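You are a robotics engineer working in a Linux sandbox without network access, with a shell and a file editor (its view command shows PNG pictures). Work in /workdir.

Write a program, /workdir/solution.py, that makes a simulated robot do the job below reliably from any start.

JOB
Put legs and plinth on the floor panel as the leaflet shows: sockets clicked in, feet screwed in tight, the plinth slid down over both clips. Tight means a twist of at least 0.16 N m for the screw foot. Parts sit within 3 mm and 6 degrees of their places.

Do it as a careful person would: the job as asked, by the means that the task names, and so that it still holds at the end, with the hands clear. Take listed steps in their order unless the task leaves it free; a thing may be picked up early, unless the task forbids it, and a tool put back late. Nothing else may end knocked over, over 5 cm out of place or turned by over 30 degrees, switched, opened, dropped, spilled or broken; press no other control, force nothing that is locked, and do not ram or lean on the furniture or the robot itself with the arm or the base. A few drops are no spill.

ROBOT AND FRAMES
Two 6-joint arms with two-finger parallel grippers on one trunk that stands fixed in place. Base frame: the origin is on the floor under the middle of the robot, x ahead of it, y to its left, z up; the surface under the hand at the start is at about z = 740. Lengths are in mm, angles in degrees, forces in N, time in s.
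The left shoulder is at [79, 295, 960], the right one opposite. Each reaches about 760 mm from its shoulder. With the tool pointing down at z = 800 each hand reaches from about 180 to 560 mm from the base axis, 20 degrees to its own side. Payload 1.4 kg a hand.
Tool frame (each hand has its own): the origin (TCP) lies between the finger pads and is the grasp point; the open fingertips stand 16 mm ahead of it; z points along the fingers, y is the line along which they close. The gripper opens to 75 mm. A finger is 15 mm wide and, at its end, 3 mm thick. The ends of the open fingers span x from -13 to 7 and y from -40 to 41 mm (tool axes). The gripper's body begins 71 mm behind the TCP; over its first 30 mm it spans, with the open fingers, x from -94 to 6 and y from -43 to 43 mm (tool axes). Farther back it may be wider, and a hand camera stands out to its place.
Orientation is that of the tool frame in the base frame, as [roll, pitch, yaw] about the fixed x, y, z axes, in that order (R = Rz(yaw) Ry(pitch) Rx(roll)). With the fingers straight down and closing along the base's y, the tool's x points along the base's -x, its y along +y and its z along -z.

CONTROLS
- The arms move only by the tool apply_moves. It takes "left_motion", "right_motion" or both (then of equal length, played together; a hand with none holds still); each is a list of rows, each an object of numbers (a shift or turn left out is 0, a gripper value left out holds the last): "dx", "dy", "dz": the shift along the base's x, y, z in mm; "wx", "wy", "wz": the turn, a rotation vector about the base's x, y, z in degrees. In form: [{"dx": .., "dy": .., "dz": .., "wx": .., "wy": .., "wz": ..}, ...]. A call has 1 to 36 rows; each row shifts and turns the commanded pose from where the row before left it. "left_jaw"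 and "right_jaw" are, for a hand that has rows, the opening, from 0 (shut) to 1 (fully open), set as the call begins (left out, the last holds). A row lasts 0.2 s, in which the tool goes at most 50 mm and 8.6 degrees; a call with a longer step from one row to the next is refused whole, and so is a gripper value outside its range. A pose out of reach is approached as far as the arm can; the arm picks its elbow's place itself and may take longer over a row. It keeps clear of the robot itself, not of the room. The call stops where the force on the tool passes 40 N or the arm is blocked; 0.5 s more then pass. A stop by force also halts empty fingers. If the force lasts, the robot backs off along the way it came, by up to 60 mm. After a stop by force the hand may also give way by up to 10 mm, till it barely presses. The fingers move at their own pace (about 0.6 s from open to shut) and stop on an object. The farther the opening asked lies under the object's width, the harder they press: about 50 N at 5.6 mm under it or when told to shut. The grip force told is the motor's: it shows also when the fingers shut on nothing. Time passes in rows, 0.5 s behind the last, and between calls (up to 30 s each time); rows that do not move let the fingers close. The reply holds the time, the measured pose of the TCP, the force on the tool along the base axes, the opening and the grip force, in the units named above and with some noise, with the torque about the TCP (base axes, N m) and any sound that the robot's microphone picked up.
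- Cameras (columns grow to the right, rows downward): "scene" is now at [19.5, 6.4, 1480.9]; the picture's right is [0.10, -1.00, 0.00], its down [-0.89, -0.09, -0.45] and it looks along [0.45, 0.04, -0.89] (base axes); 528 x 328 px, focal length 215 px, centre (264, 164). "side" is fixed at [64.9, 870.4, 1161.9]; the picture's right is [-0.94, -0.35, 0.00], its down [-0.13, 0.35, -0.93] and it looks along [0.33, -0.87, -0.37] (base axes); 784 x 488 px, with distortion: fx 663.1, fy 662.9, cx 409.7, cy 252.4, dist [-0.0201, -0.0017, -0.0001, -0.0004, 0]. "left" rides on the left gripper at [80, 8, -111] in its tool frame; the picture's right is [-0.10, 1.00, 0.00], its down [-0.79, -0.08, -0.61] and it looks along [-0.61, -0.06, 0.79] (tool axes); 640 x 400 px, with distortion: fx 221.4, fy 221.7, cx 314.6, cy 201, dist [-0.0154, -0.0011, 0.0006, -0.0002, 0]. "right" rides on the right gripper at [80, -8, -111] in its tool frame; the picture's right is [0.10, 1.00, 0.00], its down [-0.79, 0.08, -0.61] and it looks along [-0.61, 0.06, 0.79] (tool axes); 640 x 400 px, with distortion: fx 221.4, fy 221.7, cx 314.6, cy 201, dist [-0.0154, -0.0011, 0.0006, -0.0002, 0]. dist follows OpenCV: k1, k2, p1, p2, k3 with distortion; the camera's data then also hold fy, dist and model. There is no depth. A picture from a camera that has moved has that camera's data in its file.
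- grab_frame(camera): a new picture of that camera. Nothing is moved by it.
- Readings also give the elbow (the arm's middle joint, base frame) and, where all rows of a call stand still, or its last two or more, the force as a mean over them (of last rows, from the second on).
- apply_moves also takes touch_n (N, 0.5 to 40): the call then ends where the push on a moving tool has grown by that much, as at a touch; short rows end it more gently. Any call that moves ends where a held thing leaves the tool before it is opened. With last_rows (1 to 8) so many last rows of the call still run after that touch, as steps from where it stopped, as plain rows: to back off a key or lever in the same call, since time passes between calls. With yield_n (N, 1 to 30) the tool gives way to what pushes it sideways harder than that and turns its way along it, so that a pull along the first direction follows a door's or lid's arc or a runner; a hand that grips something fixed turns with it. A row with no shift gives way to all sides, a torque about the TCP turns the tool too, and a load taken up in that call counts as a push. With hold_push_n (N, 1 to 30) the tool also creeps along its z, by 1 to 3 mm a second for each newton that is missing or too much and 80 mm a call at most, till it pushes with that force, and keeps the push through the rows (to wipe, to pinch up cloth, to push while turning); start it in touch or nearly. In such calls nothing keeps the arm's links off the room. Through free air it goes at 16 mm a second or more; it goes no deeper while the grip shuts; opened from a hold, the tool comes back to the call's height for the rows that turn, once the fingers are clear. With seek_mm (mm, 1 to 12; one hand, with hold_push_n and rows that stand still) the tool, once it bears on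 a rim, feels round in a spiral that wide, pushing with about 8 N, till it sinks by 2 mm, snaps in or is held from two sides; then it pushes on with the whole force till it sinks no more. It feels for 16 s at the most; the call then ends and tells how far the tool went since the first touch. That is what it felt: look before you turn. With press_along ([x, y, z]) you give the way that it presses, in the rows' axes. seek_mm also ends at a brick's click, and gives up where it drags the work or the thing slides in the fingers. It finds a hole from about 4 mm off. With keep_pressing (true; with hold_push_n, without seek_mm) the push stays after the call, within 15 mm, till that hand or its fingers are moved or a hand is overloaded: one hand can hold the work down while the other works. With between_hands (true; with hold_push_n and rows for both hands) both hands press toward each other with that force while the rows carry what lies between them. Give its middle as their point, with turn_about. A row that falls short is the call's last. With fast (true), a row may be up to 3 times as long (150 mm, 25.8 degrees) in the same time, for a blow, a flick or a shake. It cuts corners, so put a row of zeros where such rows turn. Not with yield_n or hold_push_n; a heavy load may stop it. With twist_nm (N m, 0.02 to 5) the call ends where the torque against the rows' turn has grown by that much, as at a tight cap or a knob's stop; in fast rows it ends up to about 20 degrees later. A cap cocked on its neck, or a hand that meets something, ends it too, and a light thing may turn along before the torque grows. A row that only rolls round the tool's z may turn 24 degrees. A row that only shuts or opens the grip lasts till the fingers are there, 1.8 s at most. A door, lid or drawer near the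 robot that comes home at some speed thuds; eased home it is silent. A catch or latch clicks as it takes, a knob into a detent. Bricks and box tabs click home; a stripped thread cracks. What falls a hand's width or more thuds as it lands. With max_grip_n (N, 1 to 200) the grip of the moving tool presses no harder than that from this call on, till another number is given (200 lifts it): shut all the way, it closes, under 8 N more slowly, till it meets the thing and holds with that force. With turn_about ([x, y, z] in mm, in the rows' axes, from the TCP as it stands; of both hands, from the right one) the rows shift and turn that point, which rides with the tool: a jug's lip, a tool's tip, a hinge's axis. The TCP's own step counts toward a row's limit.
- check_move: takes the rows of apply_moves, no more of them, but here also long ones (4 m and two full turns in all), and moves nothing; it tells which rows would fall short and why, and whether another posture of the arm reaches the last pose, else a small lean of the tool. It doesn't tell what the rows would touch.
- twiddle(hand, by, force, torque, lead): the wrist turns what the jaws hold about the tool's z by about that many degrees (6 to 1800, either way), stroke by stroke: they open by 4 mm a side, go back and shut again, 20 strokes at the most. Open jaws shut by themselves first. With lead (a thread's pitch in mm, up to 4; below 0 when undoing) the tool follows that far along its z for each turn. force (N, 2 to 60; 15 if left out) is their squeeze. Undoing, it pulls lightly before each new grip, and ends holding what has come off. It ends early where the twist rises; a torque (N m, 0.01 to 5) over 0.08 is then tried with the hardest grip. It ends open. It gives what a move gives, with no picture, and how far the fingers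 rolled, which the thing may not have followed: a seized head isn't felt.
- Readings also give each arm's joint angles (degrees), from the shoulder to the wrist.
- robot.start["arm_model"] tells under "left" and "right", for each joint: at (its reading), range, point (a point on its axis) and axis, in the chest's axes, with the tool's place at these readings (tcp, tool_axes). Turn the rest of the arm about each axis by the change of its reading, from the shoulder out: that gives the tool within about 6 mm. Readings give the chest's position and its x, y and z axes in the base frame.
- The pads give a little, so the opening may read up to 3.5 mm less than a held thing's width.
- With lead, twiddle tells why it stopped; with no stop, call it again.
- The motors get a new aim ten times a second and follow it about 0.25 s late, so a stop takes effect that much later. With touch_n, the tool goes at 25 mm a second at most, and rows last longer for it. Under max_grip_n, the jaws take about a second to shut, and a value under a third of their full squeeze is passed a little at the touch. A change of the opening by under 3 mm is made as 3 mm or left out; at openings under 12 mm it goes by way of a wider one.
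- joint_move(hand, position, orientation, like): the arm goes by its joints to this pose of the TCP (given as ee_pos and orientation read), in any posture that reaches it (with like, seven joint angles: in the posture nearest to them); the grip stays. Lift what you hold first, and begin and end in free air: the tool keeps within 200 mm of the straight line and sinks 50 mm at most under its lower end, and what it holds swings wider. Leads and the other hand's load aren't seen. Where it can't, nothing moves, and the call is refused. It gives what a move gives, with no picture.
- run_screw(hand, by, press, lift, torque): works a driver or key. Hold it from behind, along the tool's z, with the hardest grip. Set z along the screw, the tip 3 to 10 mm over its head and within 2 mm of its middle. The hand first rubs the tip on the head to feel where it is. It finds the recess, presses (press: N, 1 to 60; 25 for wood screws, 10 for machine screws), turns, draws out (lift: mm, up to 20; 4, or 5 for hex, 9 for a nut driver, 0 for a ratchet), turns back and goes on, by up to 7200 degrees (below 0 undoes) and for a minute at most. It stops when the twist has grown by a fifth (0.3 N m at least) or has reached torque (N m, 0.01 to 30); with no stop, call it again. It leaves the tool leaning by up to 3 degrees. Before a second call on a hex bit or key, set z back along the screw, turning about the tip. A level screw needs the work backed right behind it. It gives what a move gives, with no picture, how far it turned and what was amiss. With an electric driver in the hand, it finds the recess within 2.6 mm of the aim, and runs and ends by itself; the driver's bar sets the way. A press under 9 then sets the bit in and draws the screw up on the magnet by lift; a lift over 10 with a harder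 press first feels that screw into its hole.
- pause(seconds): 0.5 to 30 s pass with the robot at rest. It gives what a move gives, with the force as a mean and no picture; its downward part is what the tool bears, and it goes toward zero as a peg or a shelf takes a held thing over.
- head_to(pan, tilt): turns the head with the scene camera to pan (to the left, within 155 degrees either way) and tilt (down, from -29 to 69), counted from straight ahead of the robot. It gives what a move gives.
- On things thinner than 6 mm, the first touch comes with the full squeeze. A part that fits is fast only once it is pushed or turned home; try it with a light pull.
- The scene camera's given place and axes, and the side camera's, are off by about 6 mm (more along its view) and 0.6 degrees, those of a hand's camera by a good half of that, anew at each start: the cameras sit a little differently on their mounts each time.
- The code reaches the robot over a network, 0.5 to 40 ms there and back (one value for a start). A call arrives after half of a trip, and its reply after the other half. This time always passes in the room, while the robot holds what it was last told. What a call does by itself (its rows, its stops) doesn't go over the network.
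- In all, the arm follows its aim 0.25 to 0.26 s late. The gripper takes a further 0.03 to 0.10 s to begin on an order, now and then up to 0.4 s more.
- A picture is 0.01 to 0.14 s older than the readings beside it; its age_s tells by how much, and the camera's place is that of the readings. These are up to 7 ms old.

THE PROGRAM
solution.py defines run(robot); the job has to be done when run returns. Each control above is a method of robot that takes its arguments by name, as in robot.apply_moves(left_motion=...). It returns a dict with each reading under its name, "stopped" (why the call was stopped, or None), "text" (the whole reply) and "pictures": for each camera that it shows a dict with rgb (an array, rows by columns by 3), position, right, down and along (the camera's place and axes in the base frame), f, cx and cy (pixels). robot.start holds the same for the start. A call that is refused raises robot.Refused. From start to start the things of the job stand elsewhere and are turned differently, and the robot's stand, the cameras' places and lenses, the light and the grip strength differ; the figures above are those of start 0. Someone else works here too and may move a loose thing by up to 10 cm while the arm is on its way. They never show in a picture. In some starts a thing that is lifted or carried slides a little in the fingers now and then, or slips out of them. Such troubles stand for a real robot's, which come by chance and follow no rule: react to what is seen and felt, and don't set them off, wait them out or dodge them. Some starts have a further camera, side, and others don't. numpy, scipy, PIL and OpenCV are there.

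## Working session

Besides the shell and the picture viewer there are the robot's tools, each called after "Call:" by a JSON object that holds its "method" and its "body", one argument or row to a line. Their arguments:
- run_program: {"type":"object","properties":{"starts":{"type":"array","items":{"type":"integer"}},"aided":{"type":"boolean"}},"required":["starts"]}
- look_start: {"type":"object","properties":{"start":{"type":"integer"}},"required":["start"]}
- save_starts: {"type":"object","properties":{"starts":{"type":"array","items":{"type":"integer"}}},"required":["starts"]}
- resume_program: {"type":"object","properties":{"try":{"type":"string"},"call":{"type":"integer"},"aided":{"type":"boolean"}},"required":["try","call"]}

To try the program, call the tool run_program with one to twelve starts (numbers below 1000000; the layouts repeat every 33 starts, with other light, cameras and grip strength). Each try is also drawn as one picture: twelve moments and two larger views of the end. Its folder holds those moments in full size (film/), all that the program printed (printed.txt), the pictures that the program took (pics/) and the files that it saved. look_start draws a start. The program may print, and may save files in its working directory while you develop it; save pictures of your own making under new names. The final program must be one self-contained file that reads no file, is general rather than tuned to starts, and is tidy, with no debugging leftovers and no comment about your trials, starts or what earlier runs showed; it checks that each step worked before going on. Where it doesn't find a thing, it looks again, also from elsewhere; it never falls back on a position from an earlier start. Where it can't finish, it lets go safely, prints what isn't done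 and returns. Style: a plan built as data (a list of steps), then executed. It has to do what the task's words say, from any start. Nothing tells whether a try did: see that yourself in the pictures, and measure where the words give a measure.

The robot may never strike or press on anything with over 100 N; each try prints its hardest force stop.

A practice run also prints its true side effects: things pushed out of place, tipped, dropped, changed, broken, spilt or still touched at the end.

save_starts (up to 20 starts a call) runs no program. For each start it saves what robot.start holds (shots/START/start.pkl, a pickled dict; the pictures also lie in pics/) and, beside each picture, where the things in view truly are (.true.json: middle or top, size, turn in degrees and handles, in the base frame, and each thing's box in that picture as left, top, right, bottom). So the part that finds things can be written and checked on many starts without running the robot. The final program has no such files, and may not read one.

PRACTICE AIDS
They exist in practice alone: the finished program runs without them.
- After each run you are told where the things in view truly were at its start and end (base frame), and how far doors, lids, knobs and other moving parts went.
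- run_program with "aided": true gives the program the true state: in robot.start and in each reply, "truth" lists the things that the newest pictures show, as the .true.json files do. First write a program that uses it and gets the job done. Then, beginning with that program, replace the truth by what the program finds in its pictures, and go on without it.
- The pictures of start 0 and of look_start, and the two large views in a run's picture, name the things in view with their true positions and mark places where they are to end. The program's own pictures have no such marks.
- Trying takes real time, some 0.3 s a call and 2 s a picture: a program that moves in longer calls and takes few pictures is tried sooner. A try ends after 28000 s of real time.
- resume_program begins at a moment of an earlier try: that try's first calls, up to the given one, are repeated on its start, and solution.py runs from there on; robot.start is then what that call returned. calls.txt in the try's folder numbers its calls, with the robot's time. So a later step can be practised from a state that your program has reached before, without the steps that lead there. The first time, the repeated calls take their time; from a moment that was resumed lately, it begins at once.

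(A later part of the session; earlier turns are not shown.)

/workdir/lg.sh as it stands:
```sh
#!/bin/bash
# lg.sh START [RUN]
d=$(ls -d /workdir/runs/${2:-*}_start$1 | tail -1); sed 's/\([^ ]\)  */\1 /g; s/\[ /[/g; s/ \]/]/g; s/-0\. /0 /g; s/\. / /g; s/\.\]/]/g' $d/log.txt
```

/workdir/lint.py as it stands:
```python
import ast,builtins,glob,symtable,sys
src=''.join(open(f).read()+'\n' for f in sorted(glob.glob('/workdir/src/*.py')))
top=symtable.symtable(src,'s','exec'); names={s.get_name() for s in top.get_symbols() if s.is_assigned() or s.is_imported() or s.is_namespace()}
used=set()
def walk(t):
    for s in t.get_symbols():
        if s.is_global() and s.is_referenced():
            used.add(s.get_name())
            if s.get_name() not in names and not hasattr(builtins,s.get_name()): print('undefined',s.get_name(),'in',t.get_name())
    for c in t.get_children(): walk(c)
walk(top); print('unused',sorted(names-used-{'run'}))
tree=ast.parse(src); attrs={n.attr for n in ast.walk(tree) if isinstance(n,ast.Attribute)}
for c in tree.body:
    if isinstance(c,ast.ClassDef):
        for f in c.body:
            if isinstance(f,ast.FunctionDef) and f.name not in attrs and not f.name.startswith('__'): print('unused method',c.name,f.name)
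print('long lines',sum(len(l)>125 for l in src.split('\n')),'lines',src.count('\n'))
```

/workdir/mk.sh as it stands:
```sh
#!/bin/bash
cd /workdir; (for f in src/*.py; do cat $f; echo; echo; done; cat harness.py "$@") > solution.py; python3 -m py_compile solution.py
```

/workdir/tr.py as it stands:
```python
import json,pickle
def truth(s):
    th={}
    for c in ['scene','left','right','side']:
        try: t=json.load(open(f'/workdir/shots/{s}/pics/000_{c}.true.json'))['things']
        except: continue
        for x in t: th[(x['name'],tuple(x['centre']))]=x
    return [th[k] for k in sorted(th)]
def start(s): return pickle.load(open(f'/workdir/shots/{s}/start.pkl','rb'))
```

```bash
cd /workdir; ./lg.sh 44 | cut -c1-230 | grep -v "^ *plan_scoop" | tail -n +7 | head -90
```

```text
 plan_move #976 None
 plan_move #976 None
 choose_part #976 plinth<[546.5 -391.9 749.2] y-5 t89> Scoop(26.8 right swing 30 edge [0 -9 100] [0 -36 0])
 confirm #978 True plinth<[546.2 -391.3 747.6] y-5 t90> 0.67/121[0 1 -2 0 0 0] 0.49/161[1 0 0 0 0 0] 0.67/121[0 0 0 0 0 0] 0.51/164[1 0 0 0 0 0] TRUE d[5 0 -2] y176 t90
 scoop_up( plinth<[546.2 -391.3 747.6] y-5 t90> Scoop(26.8 right swing 30 edge [0 -9 100] [0 -36 0]) ) #978
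    before #983 tool [528.2 -509.9 764.6] [56 -35 -23] lead [-0.4 -0.2 -5.5] F [-0.2 1.8 0] o 30.0 [([537.0, -441.0, 753.0], 176.0, 90)]
    lean 3 #985 tool [527.9 -510 763.8] [56 -35 -23] lead [-4.9 -0.7 -16.3] F [0.3 1 1.5] o 30.0 [([537.0, -441.0, 753.0], 176.0, 90)]
    before #986 tool [527.9 -510 763.8] [56 -35 -23] lead [-4.9 -0.7 -16.3] F [0.3 1 1.5] o 30.0 [([537.0, -441.0, 753.0], 176.0, 90)]
    lean 2.5 #988 tool [528 -510.2 764.1] [55 -36 -22] lead [-4.4 -0.5 -14.4] F [1.1 -0.3 1.9] o 29.6 [([537.0, -441.0, 753.0], 176.0, 90)]
    before #991 tool [532.1 -479.1 764.5] [53 -37 -22] lead [-5.8 13.5 -14.8] F [2.4 -4.7 2.8] o 30.0 [([538.0, -437.0, 753.0], 176.0, 90)]
    lean 4 #993 tool [531.4 -480.6 763.6] [52 -38 -22] lead [-7 0.7 -20.5] F [-0.3 -1 4.1] o 29.6 [([538.0, -437.0, 753.0], 176.0, 90)]
    pre-shut #994 tool [531.4 -480.6 763.6] [52 -38 -22] lead [-7 0.7 -20.5] F [-0.3 -1 4.1] o 29.6 [([538.0, -437.0, 753.0], 176.0, 90)]
    light #996 tool [530.1 -481.7 763.1] [52 -37 -23] lead [-5.6 1.8 -19.9] F [-1.4 -0.4 3.7] o 26.0 [([537.0, -436.0, 753.0], 175.0, 90)]
    shut #1000 tool [529.9 -474.1 798.1] [60 -37 -26] lead [0.5 -1.7 -7.2] F [2.3 -3.9 -0.3] o 16.0 [([538.0, -427.0, 771.0], 174.0, 68)]
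 lift_off #1002 0.42/61[0 -2 5 0 -1 0] 0.09/50[1 1 1 0 0 0] 0.32/46[0 0 0 0 0 0] 0.20/91[0 0 0 -1 1 0] TRUE d[5 -4 3] y174 t65
    lifted #1003 tool [527.2 -472.6 830] [60 -37 -27] lead [4.8 1 21] F [-0.4 -0.5 -4.4] o 15.2 [([536.0, -425.0, 800.0], 174.0, 65)]
 plan_move #1003 Move(32.7 right w16 at goal [-2 -40 -1] <[432.3 39.6 758] y-2 t0> rest)
 set_down( <[432.3 39.6 758] y-2 t0> ) #1003
  confirm #1015 True plinth<[434.8 42.5 758.1] y-2 t0> 0.77/100[4 0 -4 0 0 0] 0.69/96[3 0 -1 0 0 0] 0.72/100[4 0 -1 0 0 0] 0.73/92[3 -2 -1 -1 0 0] TRUE d[11 1 0] y178 t0
 plan_move #1015 Move(24.6 left w16 at goal [-8 -8 -92] <[429 43.2 758] y-92 t0> rest)
 confirm #1018 True plinth<[434 41.5 758.1] y-2 t0> 0.75/109[-1 -1 -3 0 0 0] 0.67/183[1 0 -1 -1 0 0] 0.63/174[2 0 -1 0 0 0] 0.69/191[-1 -1 -2 -1 0 0] TRUE d[10 0 0] y178 t0
 take #1022 o16.0 e[0.1 0.1 -1.3 0.1 -0.1 0] tool [0 -10 -2]
 lift_off #1024 0.78/42[1 0 -2 0 -1 0] TRUE d[11 0 -1] y178 t0
    lifted #1025 tool [433.9 49.9 865.5] [0 -10 -2] lead [3.5 -2.8 15.7] F [0.1 1.1 -3.4] o 16.0 [([423.0, 45.0, 836.0], 178.0, 0)]
 plan_move #1025 Move(22.6 left w16 at goal [-8 -7 -92] <[429 43.2 758] y-92 t0> rest)
 set_down( <[429 43.2 758] y-92 t0> ) #1025
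  confirm #1036 True plinth<[429.4 46.8 759.1] y-92 t0> 0.70/170[3 4 0 0 -1 0] 0.62/193[0 -6 -1 1 0 0] 0.64/176[0 -2 0 0 0 0] 0.64/191[0 -1 0 0 0 0] TRUE d[7 -2 1] y88 t0
 plan_move #1036 Move(14.2 right w16 at goal [34 -36 83] <[560.9 38 758] y-92 t0> last)
 confirm #1039 True plinth<[426.7 46.8 759.1] y-93 t1> 0.88/129[-3 0 -2 0 1 0] 0.74/182[0 0 0 0 0 0] 0.77/150[0 0 0 0 0 0] 0.77/166[0 0 0 0 0 0] TRUE d[5 -2 1] y88 t0
 take #1045 o16.0 e[1.1 0.3 -0.1 -0.2 -0.2 -0.1] tool [35 -35 82] (7s)
 lift_off #1047 0.68/67[2 -1 1 -2 0 0] TRUE d[8 0 3] y87 t2 (7s)
    lifted #1048 tool [434.3 5.5 871.2] [35 -34 82] lead [7.5 9.7 18.7] F [0.8 0.6 -3.5] o 16.0 [([425.0, 46.0, 839.0], 87.0, 2)]
 plan_move #1048 Move(6.1 right w16 at goal [35 -37 83] <[560.9 38 758] y-92 t0> last)
 sight #1052 0.65/197[1 0 11 0 0 0] 0.23/170[0 0 4 0 0 0] 0.23/168[0 0 2 0 0 0] P0.56/566[0 1 0 0 0 0] e[13.4 1.1 48.7 0.7 0.3 -1.3] F[-1.7 -0.7 -3.4]
 sight #1057 0.64/169[1 0 12 0 0 0] 0.28/159[-1 -1 -4 -1 0 0] 0.28/159[0 0 0 0 0 0] P0.57/565[0 0 0 0 0 0] e[16.5 -0.7 30.3 -0.1 -0.5 0.1] F[0.6 -0.6 -3.3]
 stir #1065 5 e[-1.2 1.1 3.3 -0.1 0.9 -0.5] F[1.5 1 1.9] (29s)
 work_down #1065 True e[-1.2 1.1 2.3 -0.1 0.9 -0.5] F[1.5 1 1.9] (62s)
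 sight #1068 0.28/127[1 0 0 0 0 0] 0.27/123[3 1 4 0 0 0] 0.23/118[1 1 2 0 0 0] P0.59/526[0 0 0 0 0 0] e[1.8 0 -2.3 -0.2 0 -0.3] F[-0.5 -0.6 -0.7] (7s)
 sight #1071 0.29/126[0 0 0 0 0 0] 0.22/120[0 0 -1 0 0 0] 0.20/119[1 0 1 0 0 0] P0.59/525[0 0 0 0 0 0] e[1.7 -0.1 -2.1 -0.3 -0.4 -0.3] F[1.7 0.1 -0.3] (7s)
 sight #1074 0.28/127[0 0 0 0 0 0] 0.26/123[3 1 4 0 0 0] 0.20/119[0 0 1 0 0 0] P0.59/525[0 0 0 0 0 0] e[1.7 -0.1 -2 -0.3 -0.7 -0.4] F[2 0.1 -0.8] (6s)
 sight #1077 0.28/128[0 0 0 0 0 0] 0.28/130[2 1 5 1 0 0] 0.21/118[2 1 3 1 0 0] P0.60/526[0 0 0 0 0 0] e[1.7 -0.1 -2 -0.3 -1.1 -0.4] F[2.2 0.2 -1.1] (6s)
 sits #1084 True the plinth P0.59/525[0 0 0 0 0 0] 0.61/156[0 -1 -2 0 0 0] TRUE d[8 0 1] y88 t0
== put in foot 1 #1084 t=2103.0 real=365
END #1084 t=2103.0 real=365
```

```bash
cd /workdir; cat pe.py; tail -5 pe_out.txt; python3 lint.py
```

```text
import os; os.environ['OMP_NUM_THREADS']='1'; os.environ['OPENBLAS_NUM_THREADS']='1'
from dbg import *
import tr,multiprocessing as mp
cv2.setNumThreads(1)
DS={int(d.split('start')[1]):d.split('/')[-1] for p in('024','025','026') for d in glob.glob(f'/workdir/runs/{p}_start*') if int(d.split('start')[1])<33}
def data(s):
    run=DS[s]; cps=sorted(int(f.split('cp')[-1][:-4]) for f in glob.glob(f'/workdir/runs/{run}/cp*.pkl'))
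    b=bench_at(run,cps[1]); V=list(views(run,b,0,cps[1]).values())[:28]; b.loose=[]
    b.leaflet=find_leaflet(View(picture(run,[n for n,c in piclist(run) if c=='scene'][0],'scene')),b.panel)
    T=tr.truth(s); off=b.panel[:3,3]-[*[t for t in T if 'panel' in t['name']][0]['centre'][:2],758]
    return b,V,[t for t in T if 'panel' not in t['name']],off
def compare(s,found,T,off):
    out=[];used=set()
    for merit,fit in found:
        kind=fit.kind
        m=carry(fit.place,kind.middle)-off; c=[(np.linalg.norm(m-t['centre']),k) for k,t in enumerate(T) if t['name'].endswith(kind.name)]
        d,k=min(c); t=T[k]; tl=tilt_of(fit.place); dy=wrapped(heading(fit.place[:,0])-t['yaw']-180*(kind in(CLIPS,PLINTHS)),360 if kind in(CLIPS,PLINTHS) else 180) if not kind.round and t['tilt']<50 else 0
        if d<25: used.add(k)
        bad=d>7.5 or abs(tl-t['tilt'])>7 or abs(dy)>9
        out.append((bad,f"{'FALSE' if d>=25 else 'BAD' if bad else 'ok'} {kind.name} {m.round()} d{(m-t['centre']).round()} tilt {tl:.0f}/{t['tilt']} dy{dy:.0f} m{merit:.2f}",merit))
    out+=[(True,f"MISSED {t['name']} {t['centre']} t{t['tilt']}",9) for k,t in enumerate(T) if k not in used]
    return out
def one(s):
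    t=time.time(); b,V,T,off=data(s)
    found=find_parts(b.missing(),V,b.panel,b.leaflet,[]); o=compare(s,found,T,off)
    pickle.dump([(f.kind.name,f.place,m) for m,f in found],open(f'v/found{s}.pkl','wb'))
    return f'{s} ({time.time()-t:.0f}s) weak {np.array(sorted(m for bad,_,m in o if not bad and m<.97))}'+''.join('\n   '+x for bad,x,_ in o if bad)
if __name__=='__main__':
    for r in mp.Pool(2).imap(one,[int(a) for a in sys.argv[1:]] or sorted(DS)): print(r,flush=True)
28 (32s) weak []
29 (35s) weak [0.95]
30 (57s) weak []
   BAD tube [722. 287. 758.] d[17. -0.  2.] tilt 88/90 dy0 m0.96
32 (55s) weak []
unused []
long lines 2 lines 2539
```

```bash
cd /workdir; cat src/55_finding.py src/30_vision.py
```

```text
# ---------------------------------------------------------------- finding loose parts


def soft(value, width):
    return np.clip(0.5 + value / width, 0, 1)


def panel_white(views, panel):
    points = carry(panel, box(range(-120, 121, 20), range(-120, 121, 20), (0,)))
    values = [sample(v.image, v.project(points))[v.inside(v.project(points)) & ~v.hidden(points)] for v in views]
    return np.median(np.concatenate(values), axis=0)


def colour_maps(view):
    """How much each pixel has each kind's colour (0 to 255), and where the hand isn't in the way."""
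    if not hasattr(view, "maps"):
        red, green, blue = np.moveaxis(np.log((view.image + 8) / (view.arm.white + 8)), 2, 0)
        blueness = cv2.GaussianBlur(blue - red, (0, 0), 1.0)
        neutral = soft(blueness + 0.17 - 0.06 * np.minimum(green + 0.8, 0), 0.12) * soft(0.3 - blueness, 0.15)
        free = np.ones(green.shape, np.float32)
        shape, tool = view.covers[0]
        for solid in shape.solids:
            cv2.fillConvexPoly(free, cv2.convexHull(view.project(carry(tool, solid)).round().astype(np.int32)), 0)
        maps = {
            "dark": neutral * soft(-0.85 - green, 0.3),
            "grey": neutral * soft(3 * blueness.clip(0) - green - 0.33, 0.15) * (0.5 + 0.5 * soft(green + 1.2, 0.3)),
            "white": soft(0.16 - np.abs(blueness), 0.1) * soft(green + 0.45, 0.2),
            "blue": soft(blueness - 0.1, 0.12) * soft(-0.4 - green, 0.2),
            "orange": soft(red - green - 0.45, 0.15) * soft(-blueness - 0.7, 0.25),
            "free": cv2.erode(free, np.ones((7, 7), np.uint8), borderValue=0),
        }
        view.maps = {name: (255 * values).astype(np.uint8) for name, values in maps.items()}
    return view.maps


def colour_at(view, colour, points):
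    """The colour's value at points, and the weight that each value deserves."""
    maps, pixels = colour_maps(view), view.project(points)
    return sample(maps[colour], pixels) / 255, sample(maps["free"], pixels) / 255 * view.inside(pixels)


def seek_panel(slots, panel, views):
    """The panel's pose, with the parts in these slots, after it has been moved by a hand's width or two."""
    border, outward = PANEL_OUTLINE
    cues = [("white", border - 8 * outward, 1), ("white", border + 14 * outward, -1)]
    cues += [(slot.kind.colour, carry(slot.poses(pose())[0], (slot.kind.shape.points[::40] + slot.kind.middle) / 2), 0.2)
             for slot in slots]

    def score(places):
        return sum(weight * np.multiply(*colour_at(view, colour, carry(places, points))).mean(1)
                   for view in views for colour, points, weight in cues)

    rough = scatter_search(score, panel, doubt((55, 55, 0.1, 0.1, 0.1, 25)), 1500, 5, 1)[0]
    return see_panel(panel_with(slots), rough, views, [])


def colour_peaks(colour, views, leaflet):
    """Spots over the table that have the colour from all sides, the strongest first."""
    axes = np.arange(180, leaflet[0, 3] + 20, 7), np.arange(-640, 660, 7), np.arange(TABLE_Z + 7, 850, 14)
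    points = np.stack(np.meshgrid(*axes, indexing="ij"), -1)
    total, weight = np.zeros(points.shape[:3]), np.full(points.shape[:3], 0.15)
    for view in views:
        value, free = colour_at(view, colour, points)
        sight = points - view.camera[:3, 3]
        free *= (300 / np.linalg.norm(sight, axis=-1)) ** 2
        misled = view.hidden((points + 3 * sight)[value > 0.2], [(LEAFLET, leaflet), (BASE_PLATE, pose())])
        free[value > 0.2] *= np.where(misled, 0.1, 1)
        total, weight = total + value * free, weight + free
    filled = ndimage.gaussian_filter((total / weight) ** 3, (1.3, 1.3, 0.5))
    column = filled.max(2)
    peaks = np.argwhere((column == ndimage.maximum_filter(column, 7)) & (column > 0.1))
    peaks = sorted(map(tuple, peaks), key=lambda peak: -column[peak])
    return [points[peak][filled[peak].argmax()] for peak in peaks]


def best_views(kind, views, point, others=()):
    """The nearest views that show what lies about a point."""
    reach, count = (90, 9) if kind is PLINTHS else (18, 5)
    around = point + prism(reach, -8, 8, 5)
    merits = [np.mean(colour_at(view, "free", around)[1] * ~view.hidden(around, others)) ** 1.5
              / np.linalg.norm(view.camera[:3, 3] - point) for view in views]
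    return [views[k] for k in np.argsort(merits)[::-1][:count] if merits[k] > 0]


def contour_score(kind, places, views, band):
    """For many poses: how well the kind's colour lies just inside the outline and not outside."""
    shape = kind.shape
    points, first, second = (a[::3] for a in (shape.points, shape.first, shape.second))
    total, weight = np.zeros(len(places)), np.full(len(places), 3.0)
    for view in views:
        eyes = carry(inverse(places), [view.camera[:3, 3]])[:, 0]
        facing = [eyes @ normals.T > (points * normals).sum(1) for normals in (first, second)]
        which, edge = np.nonzero(facing[0] ^ facing[1])
        outward = unit(np.cross(points[edge] - eyes[which], shape.tangents[::3][edge]))
        outward *= band * np.sign((outward * (first + second)[edge]).sum(1))[:, None]
        pairs = carry(places[which], np.stack([points[edge] - 0.7 * outward, points[edge] + outward], 1))
        values, free = colour_at(view, kind.colour, pairs)
        free = free.min(1) * shape.lengths[::3][edge]
        total += np.bincount(which, free * (values[:, 0] - 0.6 * values[:, 1]), len(places))
        weight += np.bincount(which, 0.8 * free + 0.2 * shape.lengths[::3][edge], len(places))
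    return total / weight


def colour_evidence(kind, views, place):
    return 0.35 * contour_score(kind, place[None], views, 2.5)[0]


def locate_part(kind, guess, views, covariance, others, tries):
    return locate(kind.shape, guess, views, covariance, others, tries, functools.partial(colour_evidence, kind, views))


def lowest(kind, places):
    return carry(places, kind.shape.corners)[..., 2].min(-1)


def resting_poses(kind, spot, count):
    """Random poses in which a part of the kind could rest about a spot."""
    random = np.random.default_rng(0)
    shares, least, greatest = np.array(kind.rests, float).T
    rest = random.choice(len(shares), count, p=shares / shares.sum())
    spin = random.choice((0, 180), count) if kind is PLINTHS else random.uniform(0, 360, count)
    angles = np.c_[random.uniform(0, 360, count), random.uniform(least[rest], greatest[rest]), spin]
    places = np.tile(np.eye(4), (count, 1, 1))
    places[:, :3, :3] = Rotation.from_euler("ZXZ", angles, True).as_matrix()
    reach = np.ptp(kind.shape.corners, axis=0) / 5
    places[:, :3, 3] = spot - places[:, :3, :3] @ kind.middle
    places[:, :3, 3] += (places[:, :3, :3] @ random.normal(0, reach, (count, 3))[..., None])[..., 0]
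    places[:, 2, 3] += random.choice((TABLE_Z, TRAY_Z, TRAY_Z, PANEL_Z), count) - lowest(kind, places)
    return places


def rail_evidence(place, views, others):
    """Above zero if the plinth's dark rails show where this pose has them, below if blue board does."""
    rails = box((-115, -95, 95, 115), (-7,), (27, 36, 45))
    total, weight = 0.0, 2.0
    for view in views:
        frontal = unit(view.camera[:3, 3] - carry(place, rails)) @ -place[:3, 1]
        (on, free), (beside, also_free) = (colour_at(view, "blue", carry(place, points)) for points in
                                           (rails, rails * (0.62, 0, 1)))
        trust = np.maximum(frontal - 0.15, 0) * free * also_free * beside * ~view.hidden(carry(place, rails), others)
        total, weight = total + trust @ (beside - on - 0.25), weight + trust.sum()
    return total / weight


def tab_evidence(place, views, others):
    """Above zero if a clip's tab shows where this pose has it, below if something else does."""
    tab = np.r_[box((-8, -4, 0, 4, 8), (TAB_END - 1.5,), (3, 7, 11)), box((-1.5, 1.5), (25, 28, 31), (7,))]
    total = 0.0
    for view in views:
        points = carry(place, tab)
        value, free = colour_at(view, "orange", points)
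        eye = carry(inverse(place), view.camera[:3, 3])
        apart = ~CLIP_RING.hides(2 * tab - eye, eye, 1.5) & ~view.hidden(points, others)
        total += (free * apart) @ (value - 0.4)
    return total / len(tab) / math.sqrt(len(views))


def bore_evidence(place, views, others):
    """Above zero if a tube's dark bore shows where this pose has it, below if its closed end does."""
    bore, rim = carry(place, ring(6, TUBE_LENGTH, 6)), carry(place, ring(14.4, TUBE_LENGTH, 12))
    total, weight = 0.0, 0.3
    for view in views:
        frontal = unit(view.camera[:3, 3] - bore.mean(0)) @ place[:3, 2]
        if frontal > 0.35 and view.inside(view.project(rim)).all() and not view.hidden(bore, others).any():
            inner, outer = (np.median(sample(view.image, view.project(points))[:, 1]) + 8 for points in (bore, rim))
            total, weight = total + frontal * min(math.log(outer / inner) - 0.4, 0.4), weight + frontal
    return total / weight


def turned_alikes(kind, place, views, others):
    """Poses that differ from this one by a turn about the part's axis, which its outline hardly shows."""
    yaws = {SOCKETS: (45, 90, 135), TUBES: (-20, 20)}.get(kind, ())
    if kind is CLIPS:
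        evidence = np.array([tab_evidence(place @ yawed(yaw), views, others) for yaw in range(0, 360, 8)])
        peaks = np.flatnonzero(evidence == ndimage.maximum_filter1d(evidence, 5, mode="wrap"))
        yaws = 8 * peaks[np.argsort(-evidence[peaks])[:3]]
    return [place @ yawed(yaw) for yaw in yaws]


def look_alikes(kind, place, views, others):
    """Other poses of a part that fill about the same room as this one."""
    flips = {TUBES: [((0, 0, (TUBE_LENGTH + end) / 2), (180, 0, 0)) for end in (0, HEX_LENGTH)],
             PLINTHS: [((0, BOARD / 2, 50), flip) for flip in 180 * np.eye(3)]}.get(kind, ())
    flipped = [place @ pose(centre, flip) @ inverse(pose(centre)) for centre, flip in flips]
    return flipped + turned_alikes(kind, place, views, others)


def likeliest(kind, fits, views, others, favour=0.0):
    """The best of some fits of look-alikes, with a favour to the first."""
    usual = max(30, *(fit.seen for fit in fits))

    def merit(fit):
        value = fit.evidence(usual) + colour_evidence(kind, views, fit.place) + favour * (fit is fits[0])
        if kind is TUBES:
            value += 0.4 * bore_evidence(fit.place, views, others)
        if kind is PLINTHS:
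            outward = np.sign(fit.place[1, 3]) * fit.place[1, 2]  # the way that it is likely to have fallen
            value += rail_evidence(fit.place, views, others) - 0.1 * (fit.place[2, 2] < -0.5) + 0.03 * outward
        return value + (0.5 * tab_evidence(fit.place, views, others) if kind is CLIPS else 0)

    return max(fits, key=merit)


def fit_near(kind, spot, views, others):
    """The best fit of a part of the kind about a spot, and its merit by edges and colour."""
    views = best_views(kind, views, spot, others)
    size = np.ptp(kind.shape.corners, axis=0).max()
    random = np.random.default_rng(0)
    places = resting_poses(kind, spot, 1200)
    for level, keep in enumerate((40, 20, 10, 6)):
        scores = contour_score(kind, places, views, size / 12 * 0.75 ** level + 1)
        scores -= np.clip(np.abs(lowest(kind, places) - TRAY_Z) - 11, 0, None) / 40
        places = places[np.argsort(-scores)[:keep]]
        if scores.max() < 0.2:
            return places[0], 0.0
        if keep > 6:
            steps = random.normal(0, np.repeat([size / 16 + 1, 700 / size], 3) * 0.55 ** level, (400, 6))
            centred = places[np.arange(400) % keep] @ pose(kind.middle)
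            places = np.r_[places, nudged(centred, steps) @ pose(-kind.middle)]

    def merit(fit):
        return fit.support + contour_score(kind, fit.place[None], views, 3)[0] + 0.12 * (kind is PLINTHS)

    def fitted(starts, reaches):
        return [fit_edges(kind.shape, start, views, (8, 12), reaches, others) for start in starts]

    best = max(fitted(places, (5, 4, 3, 3)), key=merit)
    if kind is PLINTHS:
        best = max(fitted([best.place @ pose((x, 0, 0)) for x in range(-48, 49, 8)], (4, 3, 2)), key=merit)
    best = likeliest(kind, fitted([best.place, *look_alikes(kind, best.place, views, others)], (4, 3, 3)), views, others)
    best, = fitted([best.place], (3, 2, 2))
    return best.place, merit(best)


def overlap(kind, place, obstacles):
    """The share of a part's edges that would lie inside other things."""
    points = carry(place, kind.shape.points[::4])
    return np.mean(gaps(points[:, None], obstacles) < 0.5)


def find_parts(wanted, views, panel, leaflet, known):
    """(merit, part) for loose parts apart from the known things, at most so many of each kind as wanted says."""
    known = [(LEAFLET, leaflet), *known]
    found, sure, lacking = [], list(known), dict(wanted)
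    for colour in ("dark", "blue", "orange", "grey"):
        kinds = [kind for kind in wanted if kind.colour == colour]
        spots = colour_peaks(colour, views, leaflet) if kinds else ()
        unexplained = (spot for spot in spots if gaps(spot[None, None], sure)[0] > 3)
        for spot in itertools.islice(unexplained, 2 * sum(wanted[kind] for kind in kinds) + 4):
            fits = [(kind, *fit_near(kind, spot, views, [(PANEL, panel), *sure])) for kind in kinds]
            found += [(merit, Part(kind, place)) for kind, place, merit in fits]
            kind, place, merit = max(fits, key=lambda fit: fit[2])
            if merit > 1.05:
                sure.append((kind.shape, place))
                lacking[kind] -= 1
            if all(lacking[kind] <= 0 for kind in kinds):
                break
    chosen = []
    for merit, part in sorted(found, key=lambda entry: -entry[0]):
        taken = [*known, *((other.kind.shape, other.place) for _, other in chosen)]
        needed = sum(other.kind is part.kind for _, other in chosen) < wanted[part.kind]
        if merit > 0.45 and needed and overlap(part.kind, part.place, taken) < 0.1:
            chosen.append((merit, part))
    return chosen
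# ---------------------------------------------------------------- vision

VIEW_SLACK = 1.0  # px by which pictures from different postures are likely to disagree
CHANCE_SUPPORT = 0.25


def sample(image, pixels):
    """Bilinear values of an image at an array of pixel places."""
    flat = pixels.reshape(-1, 2).astype(np.float32)
    count = len(flat)
    flat = np.resize(flat, (count // 1024 + 1, 1024, 2))
    values = cv2.remap(image, flat, None, cv2.INTER_LINEAR, borderMode=cv2.BORDER_REPLICATE)
    return values.reshape(-1, *image.shape[2:])[:count].reshape(*pixels.shape[:-1], *image.shape[2:])


class View:
    """One picture with its camera, and the things that stand in the way of its view."""

    def __init__(self, picture):
        self.image = cv2.GaussianBlur(picture["rgb"].astype(np.float32), (0, 0), 0.6)
        self.focal = np.array([picture["f"], picture.get("fy", picture["f"])])
        self.centre = np.array([picture["cx"], picture["cy"]])
        self.radial = np.array(picture.get("dist", (0, 0)))[:2]
        self.skew = np.array(picture.get("dist", (0, 0, 0, 0)))[2:4]
        left, _, right = np.linalg.svd(np.array([picture[k] for k in ("right", "down", "along")]).T)
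        self.stated = pose(picture["position"], left @ right)
        self.camera = self.stated
        self.covers = []

    def project(self, points):
        local = (points - self.camera[:3, 3]) @ self.camera[:3, :3]
        flat = np.clip(local[..., :2] / np.maximum(local[..., 2:], 1.0), -3, 3)
        square = (flat ** 2).sum(-1, keepdims=True)
        bent = flat * (1 + self.radial[0] * square + self.radial[1] * square ** 2)
        bent += 2 * flat * (flat @ self.skew[::-1])[..., None] + square * self.skew[::-1]
        return bent * self.focal + self.centre

    def inside(self, pixels, border=3):
        size = np.array(self.image.shape[1::-1])
        return ((pixels > border) & (pixels < size - 1 - border)).all(-1)

    def hidden(self, points, others=()):
        hidden = np.zeros(len(points), bool)
        for shape, place in [*self.covers, *others]:
            back = inverse(place)
            hidden |= shape.hides(carry(back, points), carry(back, self.camera[:3, 3]), 1.0)
        return hidden

    def open_edges(self, shape, place, others=()):
        """Indices of the shape's edge points that this picture should show."""
        chosen = shape.edges_from(carry(inverse(place), self.camera[:3, 3]))
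        points = carry(place, shape.points[chosen])
        shown = self.inside(self.project(points))
        return chosen[shown][~self.hidden(points[shown], others)]

    def match_edges(self, shape, place, chosen, reach, shift):
        """For edge points, drawn with a shift (px): the offset to the picture's nearest edge, its strength (0 to 1),
        how the offset changes with a step of the pose and with the shift, and the points' weights."""
        points = carry(place, shape.points[chosen])
        pixels = self.project(points)
        along = self.project(points + shape.tangents[chosen] @ place[:3, :3].T) - pixels
        weights = np.minimum(1, np.linalg.norm(along, axis=1) * shape.lengths[chosen] / 3)
        along = unit(along)
        across = along[:, ::-1] * (1, -1)
        offsets = np.arange(-reach - 1, reach + 1.1, 0.5)
        grid = (pixels + shift)[:, None] + offsets[:, None] * across[:, None]
        profile = sum(sample(self.image, grid + s * along[:, None]) for s in (-1.5, 0, 1.5)) / 3
        slope = np.linalg.norm(profile[:, 2:] - profile[:, :-2], axis=2)
        level = np.minimum(profile[:, 2:-2].mean(2), 110)
        slope, left, right, offsets = slope[:, 1:-1], slope[:, :-2], slope[:, 2:], offsets[2:-2]
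        strength = slope ** 2 / (slope ** 2 + (3 + 0.06 * level) ** 2)
        strength *= (slope >= left) & (slope > right)
        best = (np.arange(len(points)), (strength * np.exp(-0.7 * (offsets / reach) ** 2)).argmax(1))
        bend = np.maximum(2 * slope[best] - left[best] - right[best], 1e-3)
        found = offsets[best[1]] + np.clip(0.25 * (right[best] - left[best]) / bend, -0.25, 0.25)
        push = np.stack([((self.project(points + axis) - pixels) * across).sum(1) for axis in np.eye(3)], 1)
        jacobian = np.c_[push, np.radians(np.cross(points - place[:3, 3], push))]
        return found, strength[best], jacobian, across, weights


@dataclass
class Fit:
    """support: the share of the edges in view that are matched; seen: how many these are."""

    place: np.ndarray
    support: float
    information: np.ndarray
    seen: float

    def evidence(self, usual):
        """The support, where edges that are hidden, of the usual amount, count as chance matches."""
        return CHANCE_SUPPORT + (self.support - CHANCE_SUPPORT) * min(self.seen / usual, 1.3)


def doubt(slack, frame=np.eye(4), lever=(0, 0, 0)):
    """Covariance of a pose that is off by so many mm and degrees (two numbers or six) in a frame's axes.

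    lever: from the point that it turns about to its origin."""
    axes = np.kron(np.eye(2), frame[:3, :3])
    axes[:3, 3:] = np.radians(np.cross(frame[:3, :3].T, lever)).T
    return axes * np.repeat(slack, 6 // len(slack)) ** 2.0 @ axes.T


def fit_edges(shape, start, views, slack=(10, 10), reaches=(6, 5, 4, 3, 2, 2), others=(), anchor=None, edges=None):
    """Move a shape till its edges lie on those in the pictures.

    slack: how far it is likely to lie from anchor or start (see doubt), or a covariance."""
    anchor = start if anchor is None else anchor
    prior = np.eye(6 + 2 * len(views)) / (VIEW_SLACK if len(views) > 1 else 0.01) ** 2
    prior[:6, :6] = np.linalg.inv(slack if np.ndim(slack) == 2 else doubt(slack))
    place, shifts = start, np.zeros((len(views), 2))
    for index, reach in enumerate(reaches):
        if index % 3 == 0:
            shown = edges or [view.open_edges(shape, place, others) for view in views]
        matches = [view.match_edges(shape, place, some, reach, shift)
                   for view, some, shift in zip(views, shown, shifts) if len(some)]
        if not matches:
            return Fit(start, 0.0, np.zeros((6, 6)), 0.0)
        found, strength, jacobian, across, weights = (np.concatenate(m) for m in zip(*matches))
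        owners = np.repeat(np.eye(len(views)), [len(some) for some in shown], axis=0)
        jacobian = np.c_[jacobian, (owners[..., None] * across[:, None]).reshape(len(found), -1)]
        step, pull = np.zeros(len(prior)), prior @ np.r_[step_to(place, anchor), -shifts.ravel()]
        for scale in (0.5, 0.3, 0.2):
            miss = (found - jacobian @ step) / (scale * reach)
            trust = weights * strength / (1 + miss ** 2) ** 1.5
            information = jacobian.T * trust @ jacobian
            step = np.linalg.solve(information + prior, jacobian.T @ (trust * found) + pull)
        place, shifts = nudged(place, step[:6]), shifts + step[6:].reshape(-1, 2)
    support = weights @ (strength * np.exp(-((found - jacobian @ step) / 0.8) ** 2)) / weights.sum()
    return Fit(place, support, information[:6, :6], weights.sum())


def locate(shape, guess, views, covariance, others=(), tries=30, liking=lambda place: 0):
    """The best of many fits that start from all about a guess. liking: what else speaks for a pose."""
    weight = np.linalg.inv(covariance)
    edges = [view.open_edges(shape, guess, others) for view in views]
    steps = np.random.default_rng(0).multivariate_normal(np.zeros(6), covariance, tries)
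    fits = [fit_edges(shape, start, views, covariance, (5, 4, 3, 2), anchor=guess, edges=edges)
            for start in [guess, *nudged(guess, steps)]]
    usual = max(fits[0].seen, 30)

    def merit(fit):
        step = step_to(guess, fit.place)
        return fit.evidence(usual) - 0.004 * step @ weight @ step + liking(fit.place)

    fits = sorted(fits, key=merit)[-3:]
    return max((fit_edges(shape, f.place, views, covariance, (3, 2, 2, 2), others, guess) for f in fits), key=merit)


def scatter_search(score, start, covariance, count=400, rounds=4, keep=5):
    """Poses about start that score best, by ever narrower random draws about the best so far."""
    random = np.random.default_rng(0)
    steps = np.zeros((1, 6))
    for level in range(rounds):
        draws = random.multivariate_normal(np.zeros(6), covariance * 0.25 ** level, count)
        steps = np.r_[steps, steps[np.arange(count) % len(steps)] + draws]
        steps = steps[np.argsort(-score(nudged(start, steps)))[:max(keep, count // 12 // 2 ** level)]]
    return nudged(start, steps[:keep])
```

```bash
cd /workdir; cp -r src src_old/v49; ./mk.sh
```

```text
(no output)
```

Call:
{"method": "run_program", "body": {
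  "starts": [53,3,4,12,14,16,18],
  "aided": true
}}

```text
start 53: the program ran to its end; ended at 1578 s after 784 calls; force stops 0; side effects: none; picture: runs/050_start53/film.png
truly, at the start (base frame, mm): floor panel middle [436.0, 47.0, 749.0], turned -88.0 degrees; leg tube middle [314.0, 481.0, 794.0], turned 151.0 degrees; plinth clip middle [708.0, -212.0, 747.0], turned 51.0 degrees; leg tube middle [424.0, 272.0, 795.0], turned -90.0 degrees; plinth clip middle [551.0, -240.0, 756.0], turned -72.0 degrees; leg tube middle [496.0, 272.0, 795.0], turned -90.0 degrees; leg tube middle [707.0, 292.0, 756.0], turned -88.0 degrees; short plinth middle [545.0, -464.0, 753.0], turned 179.0 degrees; leg socket middle [395.0, 445.0, 768.0], turned -90.0 degrees; leg socket middle [604.0, 473.0, 763.0], turned 52.0 degrees; leg socket middle [395.0, 358.0, 768.0], turned -90.0 degrees; leg socket middle [525.0, 358.0, 768.0], turned -90.0 degrees; screw foot middle [368.0, -173.0, 771.0], turned -90.0 degrees; screw foot middle [368.0, -260.0, 771.0], turned -90.0 degrees; screw foot middle [455.0, -173.0, 771.0], turned -90.0 degrees; screw foot middle [455.0, -260.0, 771.0], turned -90.0 degrees
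truly, at the end (base frame, mm): floor panel middle [435.0, 48.0, 749.0], turned -88.0 degrees; leg tube middle [511.0, 155.0, 809.0], turned 90.0 degrees; plinth clip middle [526.0, -54.0, 791.0], turned 91.0 degrees; leg tube middle [518.0, -55.0, 809.0], turned -150.0 degrees; plinth clip middle [519.0, 155.0, 791.0], turned 92.0 degrees; leg tube middle [332.0, 149.0, 809.0], turned -88.0 degrees; leg tube middle [338.0, -60.0, 809.0], turned -147.0 degrees; short plinth middle [555.0, 53.0, 808.0], turned 92.0 degrees; leg socket middle [331.0, 149.0, 766.0], turned -88.0 degrees; leg socket middle [518.0, -55.0, 766.0], turned -88.0 degrees; leg socket middle [339.0, -61.0, 766.0], turned 92.0 degrees; leg socket middle [511.0, 155.0, 766.0], turned -88.0 degrees; screw foot middle [511.0, 155.0, 847.0], turned -72.0 degrees; screw foot middle [518.0, -55.0, 847.0], turned -74.0 degrees; screw foot middle [338.0, -59.0, 848.0], turned -48.0 degrees; screw foot middle [332.0, 149.0, 847.0], turned -26.0 degrees
All parts are in place.

start 3: the program ran to its end; ended at 1808 s after 894 calls; force stops 0; side effects: none; picture: runs/050_start3/film.png
truly, at the start (base frame, mm): floor panel middle [440.0, 52.0, 749.0], turned -93.0 degrees; leg tube middle [443.0, 451.0, 794.0], turned 159.0 degrees; plinth clip middle [550.0, -175.0, 756.0], turned 90.0 degrees; leg tube middle [420.0, 285.0, 795.0], turned -91.0 degrees; plinth clip middle [619.0, -244.0, 754.0], turned 100.0 degrees; leg tube middle [528.0, 279.0, 794.0], turned -104.0 degrees; leg tube middle [645.0, 242.0, 785.0], turned -67.0 degrees; short plinth middle [460.0, -353.0, 799.0], turned 0.0 degrees; leg socket middle [344.0, 478.0, 767.0], turned 18.0 degrees; leg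 socket middle [615.0, 404.0, 763.0], turned 112.0 degrees; leg socket middle [392.0, 371.0, 768.0], turned -91.0 degrees; leg socket middle [522.0, 368.0, 768.0], turned -91.0 degrees; screw foot middle [368.0, -173.0, 771.0], turned -90.0 degrees; screw foot middle [368.0, -260.0, 771.0], turned -90.0 degrees; screw foot middle [455.0, -173.0, 771.0], turned -90.0 degrees; screw foot middle [455.0, -260.0, 771.0], turned -90.0 degrees
truly, at the end (base frame, mm): floor panel middle [425.0, 73.0, 749.0], turned -82.0 degrees; leg tube middle [519.0, -19.0, 809.0], turned 96.0 degrees; plinth clip middle [497.0, 190.0, 791.0], turned 98.0 degrees; leg tube middle [489.0, 188.0, 809.0], turned -83.0 degrees; plinth clip middle [527.0, -18.0, 791.0], turned 98.0 degrees; leg tube middle [311.0, 163.0, 809.0], turned -144.0 degrees; leg tube middle [340.0, -44.0, 810.0], turned -82.0 degrees; short plinth middle [544.0, 90.0, 808.0], turned 98.0 degrees; leg socket middle [341.0, -45.0, 767.0], turned -82.0 degrees; leg socket middle [489.0, 188.0, 766.0], turned 98.0 degrees; leg socket middle [519.0, -19.0, 766.0], turned -82.0 degrees; leg socket middle [311.0, 163.0, 766.0], turned -82.0 degrees; screw foot middle [489.0, 188.0, 847.0], turned -72.0 degrees; screw foot middle [519.0, -19.0, 847.0], turned -73.0 degrees; screw foot middle [340.0, -43.0, 848.0], turned -86.0 degrees; screw foot middle [311.0, 163.0, 847.0], turned -61.0 degrees
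put in tube 3: the floor panel isn't where it was
All parts are in place.

start 4: the program ran to its end; ended at 2293 s after 1053 calls; force stops 0; side effects: none; picture: runs/050_start4/film.png
truly, at the start (base frame, mm): floor panel middle [410.0, 0.0, 749.0], turned -90.0 degrees; leg tube middle [285.0, 199.0, 794.0], turned 123.0 degrees; plinth clip middle [505.0, -220.0, 756.0], turned -114.0 degrees; leg tube middle [344.0, 199.0, 794.0], turned 16.0 degrees; plinth clip middle [556.0, -342.0, 756.0], turned -58.0 degrees; leg tube middle [429.0, 195.0, 794.0], turned 57.0 degrees; leg tube middle [653.0, 170.0, 757.0], turned 93.0 degrees; short plinth middle [438.0, -500.0, 752.0], turned 2.0 degrees; leg socket middle [379.0, 422.0, 767.0], turned -144.0 degrees; leg socket middle [522.0, 394.0, 768.0], turned -97.0 degrees; leg socket middle [348.0, 313.0, 768.0], turned -91.0 degrees; leg socket middle [457.0, 299.0, 768.0], turned -63.0 degrees; screw foot middle [364.0, -210.0, 770.0], turned 17.0 degrees; screw foot middle [318.0, -310.0, 771.0], turned -90.0 degrees; screw foot middle [479.0, -292.0, 770.0], turned -90.0 degrees; screw foot middle [405.0, -310.0, 771.0], turned -90.0 degrees
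truly, at the end (base frame, mm): floor panel middle [397.0, 11.0, 749.0], turned -87.0 degrees; leg tube middle [481.0, -90.0, 809.0], turned 93.0 degrees; plinth clip middle [489.0, -89.0, 792.0], turned 92.0 degrees; leg tube middle [291.0, 111.0, 809.0], turned -28.0 degrees; plinth clip middle [479.0, 121.0, 791.0], turned 93.0 degrees; leg tube middle [471.0, 120.0, 809.0], turned 91.0 degrees; leg tube middle [303.0, -99.0, 809.0], turned 153.0 degrees; short plinth middle [517.0, 18.0, 808.0], turned 93.0 degrees; leg socket middle [303.0, -99.0, 766.0], turned 93.0 degrees; leg socket middle [482.0, -90.0, 766.0], turned 93.0 degrees; leg socket middle [471.0, 120.0, 766.0], turned -87.0 degrees; leg socket middle [291.0, 110.0, 766.0], turned -87.0 degrees; screw foot middle [291.0, 111.0, 847.0], turned 47.0 degrees; screw foot middle [303.0, -99.0, 847.0], turned -76.0 degrees; screw foot middle [481.0, -90.0, 848.0], turned -80.0 degrees; screw foot middle [471.0, 120.0, 847.0], turned -24.0 degrees
put in socket 2: the left arm was stopped: stopped in row 6 (left hand): the held thing left the tool; the commanded pose is now the measured one
put in tube 4: the left arm was stopped: stopped in row 8 (left hand): the held thing left the tool; the commanded pose is now the measured one
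put in tube 4: the left arm was stopped: stopped in row 6 (left hand): the held thing left the tool; the commanded pose is now the measured one
put in tube 4: no way was found to bring a tube to its place
put in clip 1: the floor panel isn't where it was
All parts are in place.

start 12: the program ran to its end; ended at 1685 s after 826 calls; force stops 0; side effects: none; picture: runs/050_start12/film.png
truly, at the start (base frame, mm): floor panel middle [378.0, 0.0, 749.0], turned -88.0 degrees; leg tube middle [214.0, 206.0, 794.0], turned -159.0 degrees; plinth clip middle [523.0, -205.0, 753.0], turned -89.0 degrees; leg tube middle [324.0, 222.0, 795.0], turned -90.0 degrees; plinth clip middle [450.0, -310.0, 756.0], turned 90.0 degrees; leg tube middle [594.0, 282.0, 757.0], turned 90.0 degrees; leg tube middle [466.0, 270.0, 794.0], turned 99.0 degrees; short plinth middle [386.0, -376.0, 799.0], turned 1.0 degrees; leg socket middle [228.0, 446.0, 763.0], turned -145.0 degrees; leg socket middle [537.0, 380.0, 758.0], turned -176.0 degrees; leg socket middle [295.0, 308.0, 768.0], turned -90.0 degrees; leg socket middle [387.0, 287.0, 767.0], turned -175.0 degrees; screw foot middle [268.0, -223.0, 771.0], turned -90.0 degrees; screw foot middle [268.0, -310.0, 771.0], turned -90.0 degrees; screw foot middle [374.0, -200.0, 770.0], turned 15.0 degrees; screw foot middle [368.0, -282.0, 770.0], turned 96.0 degrees
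truly, at the end (base frame, mm): floor panel middle [377.0, 1.0, 749.0], turned -88.0 degrees; leg tube middle [274.0, 104.0, 809.0], turned 149.0 degrees; plinth clip middle [467.0, -101.0, 791.0], turned 92.0 degrees; leg tube middle [454.0, 108.0, 809.0], turned -150.0 degrees; plinth clip middle [461.0, 109.0, 791.0], turned 91.0 degrees; leg tube middle [280.0, -107.0, 809.0], turned 31.0 degrees; leg tube middle [460.0, -101.0, 809.0], turned 31.0 degrees; short plinth middle [497.0, 4.0, 808.0], turned 92.0 degrees; leg socket middle [460.0, -101.0, 766.0], turned 92.0 degrees; leg socket middle [280.0, -107.0, 766.0], turned 92.0 degrees; leg socket middle [274.0, 103.0, 766.0], turned 92.0 degrees; leg socket middle [454.0, 109.0, 766.0], turned 92.0 degrees; screw foot middle [454.0, 108.0, 847.0], turned -63.0 degrees; screw foot middle [280.0, -107.0, 847.0], turned 14.0 degrees; screw foot middle [459.0, -101.0, 847.0], turned 4.0 degrees; screw foot middle [274.0, 104.0, 847.0], turned 118.0 degrees
put in socket 3: socket 3 didn't click in
put in tube 4: tube 4 doesn't sit as it should
All parts are in place.

start 14: the program ran to its end; ended at 1853 s after 902 calls; force stops 0; side effects: none; picture: runs/050_start14/film.png
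truly, at the start (base frame, mm): floor panel middle [360.0, 50.0, 749.0], turned -90.0 degrees; leg tube middle [223.0, 240.0, 794.0], turned 85.0 degrees; plinth clip middle [556.0, -179.0, 747.0], turned -76.0 degrees; leg tube middle [301.0, 182.0, 774.0], turned -179.0 degrees; plinth clip middle [491.0, -271.0, 756.0], turned 119.0 degrees; leg tube middle [593.0, 292.0, 757.0], turned -100.0 degrees; leg tube middle [545.0, 247.0, 785.0], turned 72.0 degrees; short plinth middle [358.0, -378.0, 799.0], turned 0.0 degrees; leg socket middle [213.0, 487.0, 763.0], turned 91.0 degrees; leg socket middle [445.0, 468.0, 767.0], turned 81.0 degrees; leg socket middle [295.0, 358.0, 768.0], turned -90.0 degrees; leg socket middle [401.0, 349.0, 768.0], turned -124.0 degrees; screw foot middle [268.0, -173.0, 771.0], turned -90.0 degrees; screw foot middle [268.0, -260.0, 771.0], turned -90.0 degrees; screw foot middle [341.0, -147.0, 770.0], turned -8.0 degrees; screw foot middle [391.0, -243.0, 770.0], turned -175.0 degrees
truly, at the end (base frame, mm): floor panel middle [360.0, 51.0, 749.0], turned -90.0 degrees; leg tube middle [441.0, 155.0, 809.0], turned 30.0 degrees; plinth clip middle [447.0, -55.0, 791.0], turned 90.0 degrees; leg tube middle [261.0, 157.0, 809.0], turned 29.0 degrees; plinth clip middle [448.0, 155.0, 791.0], turned 90.0 degrees; leg tube middle [261.0, -55.0, 810.0], turned 90.0 degrees; leg tube middle [440.0, -55.0, 809.0], turned 28.0 degrees; short plinth middle [480.0, 49.0, 808.0], turned 90.0 degrees; leg socket middle [441.0, 155.0, 766.0], turned 90.0 degrees; leg socket middle [440.0, -55.0, 766.0], turned 90.0 degrees; leg socket middle [260.0, -54.0, 767.0], turned -90.0 degrees; leg socket middle [261.0, 156.0, 766.0],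 turned 90.0 degrees; screw foot middle [261.0, 157.0, 848.0], turned -94.0 degrees; screw foot middle [261.0, -56.0, 848.0], turned -98.0 degrees; screw foot middle [440.0, 155.0, 847.0], turned -10.0 degrees; screw foot middle [440.0, -55.0, 847.0], turned -138.0 degrees
put in socket 1: socket 1 didn't click in
put in clip 2: the clip wasn't gripped as meant
All parts are in place.

start 16: the program ran to its end; ended at 1527 s after 762 calls; force stops 0; side effects: none; picture: runs/050_start16/film.png
truly, at the start (base frame, mm): floor panel middle [395.0, 0.0, 749.0], turned -86.0 degrees; leg tube middle [438.0, 413.0, 794.0], turned -164.0 degrees; plinth clip middle [500.0, -225.0, 756.0], turned 90.0 degrees; leg tube middle [384.0, 238.0, 795.0], turned -94.0 degrees; plinth clip middle [499.0, -297.0, 756.0], turned -22.0 degrees; leg tube middle [456.0, 233.0, 795.0], turned -94.0 degrees; leg tube middle [544.0, 196.0, 794.0], turned -98.0 degrees; short plinth middle [369.0, -496.0, 752.0], turned 1.0 degrees; leg socket middle [514.0, 448.0, 763.0], turned 133.0 degrees; leg socket middle [603.0, 324.0, 758.0], turned -53.0 degrees; leg socket middle [361.0, 326.0, 768.0], turned -94.0 degrees; leg socket middle [499.0, 289.0, 767.0], turned 90.0 degrees; screw foot middle [318.0, -223.0, 771.0], turned -90.0 degrees; screw foot middle [318.0, -310.0, 771.0], turned -90.0 degrees; screw foot middle [405.0, -223.0, 771.0], turned -90.0 degrees; screw foot middle [405.0, -310.0, 771.0], turned -90.0 degrees
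truly, at the end (base frame, mm): floor panel middle [395.0, 0.0, 749.0], turned -87.0 degrees; leg tube middle [470.0, 108.0, 809.0], turned 151.0 degrees; plinth clip middle [477.0, 109.0, 791.0], turned 93.0 degrees; leg tube middle [480.0, -101.0, 809.0], turned -149.0 degrees; plinth clip middle [488.0, -101.0, 791.0], turned 93.0 degrees; leg tube middle [291.0, 99.0, 809.0], turned -87.0 degrees; leg tube middle [300.0, -110.0, 809.0], turned -147.0 degrees; short plinth middle [515.0, 5.0, 808.0], turned 93.0 degrees; leg socket middle [300.0, -110.0, 766.0], turned 93.0 degrees; leg socket middle [480.0, -101.0, 766.0], turned -87.0 degrees; leg socket middle [290.0, 99.0, 766.0], turned -87.0 degrees; leg socket middle [470.0, 108.0, 766.0], turned -87.0 degrees; screw foot middle [299.0, -110.0, 847.0], turned -63.0 degrees; screw foot middle [291.0, 99.0, 847.0], turned 13.0 degrees; screw foot middle [480.0, -101.0, 847.0], turned -81.0 degrees; screw foot middle [470.0, 108.0, 847.0], turned -59.0 degrees
put in clip 1: the clip wasn't gripped as meant
All parts are in place.

start 18: the program ran to its end; ended at 1818 s after 904 calls; force stops 0; side effects: none; picture: runs/050_start18/film.png
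truly, at the start (base frame, mm): floor panel middle [427.0, 45.0, 749.0], turned -90.0 degrees; leg tube middle [290.0, 482.0, 794.0], turned 122.0 degrees; plinth clip middle [574.0, -194.0, 753.0], turned 123.0 degrees; leg tube middle [385.0, 179.0, 774.0], turned 178.0 degrees; plinth clip middle [500.0, -260.0, 756.0], turned 90.0 degrees; leg tube middle [446.0, 272.0, 795.0], turned -90.0 degrees; leg tube middle [586.0, 271.0, 785.0], turned -26.0 degrees; short plinth middle [410.0, -353.0, 799.0], turned 0.0 degrees; leg socket middle [387.0, 510.0, 758.0], turned -98.0 degrees; leg socket middle [508.0, 467.0, 767.0], turned 39.0 degrees; leg socket middle [380.0, 354.0, 768.0], turned -164.0 degrees; leg socket middle [510.0, 346.0, 768.0], turned -123.0 degrees; screw foot middle [318.0, -173.0, 771.0], turned -90.0 degrees; screw foot middle [318.0, -260.0, 771.0], turned -90.0 degrees; screw foot middle [410.0, -208.0, 770.0], turned -60.0 degrees; screw foot middle [388.0, -290.0, 770.0], turned -3.0 degrees
truly, at the end (base frame, mm): floor panel middle [424.0, 43.0, 749.0], turned -86.0 degrees; leg tube middle [511.0, -56.0, 809.0], turned 32.0 degrees; plinth clip middle [519.0, -55.0, 791.0], turned 94.0 degrees; leg tube middle [331.0, -68.0, 809.0], turned -88.0 degrees; plinth clip middle [504.0, 155.0, 791.0], turned 94.0 degrees; leg tube middle [496.0, 154.0, 809.0], turned -86.0 degrees; leg tube middle [316.0, 141.0, 809.0], turned -25.0 degrees; short plinth middle [544.0, 53.0, 808.0], turned 94.0 degrees; leg socket middle [496.0, 154.0, 766.0], turned -86.0 degrees; leg socket middle [511.0, -56.0, 766.0], turned -86.0 degrees; leg socket middle [316.0, 141.0, 766.0], turned 94.0 degrees; leg socket middle [331.0, -68.0, 766.0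], turned 94.0 degrees; screw foot middle [496.0, 154.0, 847.0], turned -79.0 degrees; screw foot middle [331.0, -68.0, 847.0], turned -61.0 degrees; screw foot middle [511.0, -56.0, 847.0], turned -92.0 degrees; screw foot middle [316.0, 141.0, 847.0], turned 86.0 degrees
put in tube 3: the floor panel isn't where it was
put in tube 4: tube 4 doesn't sit as it should
put in clip 2: the clip wasn't gripped as meant
All parts are in place.
```

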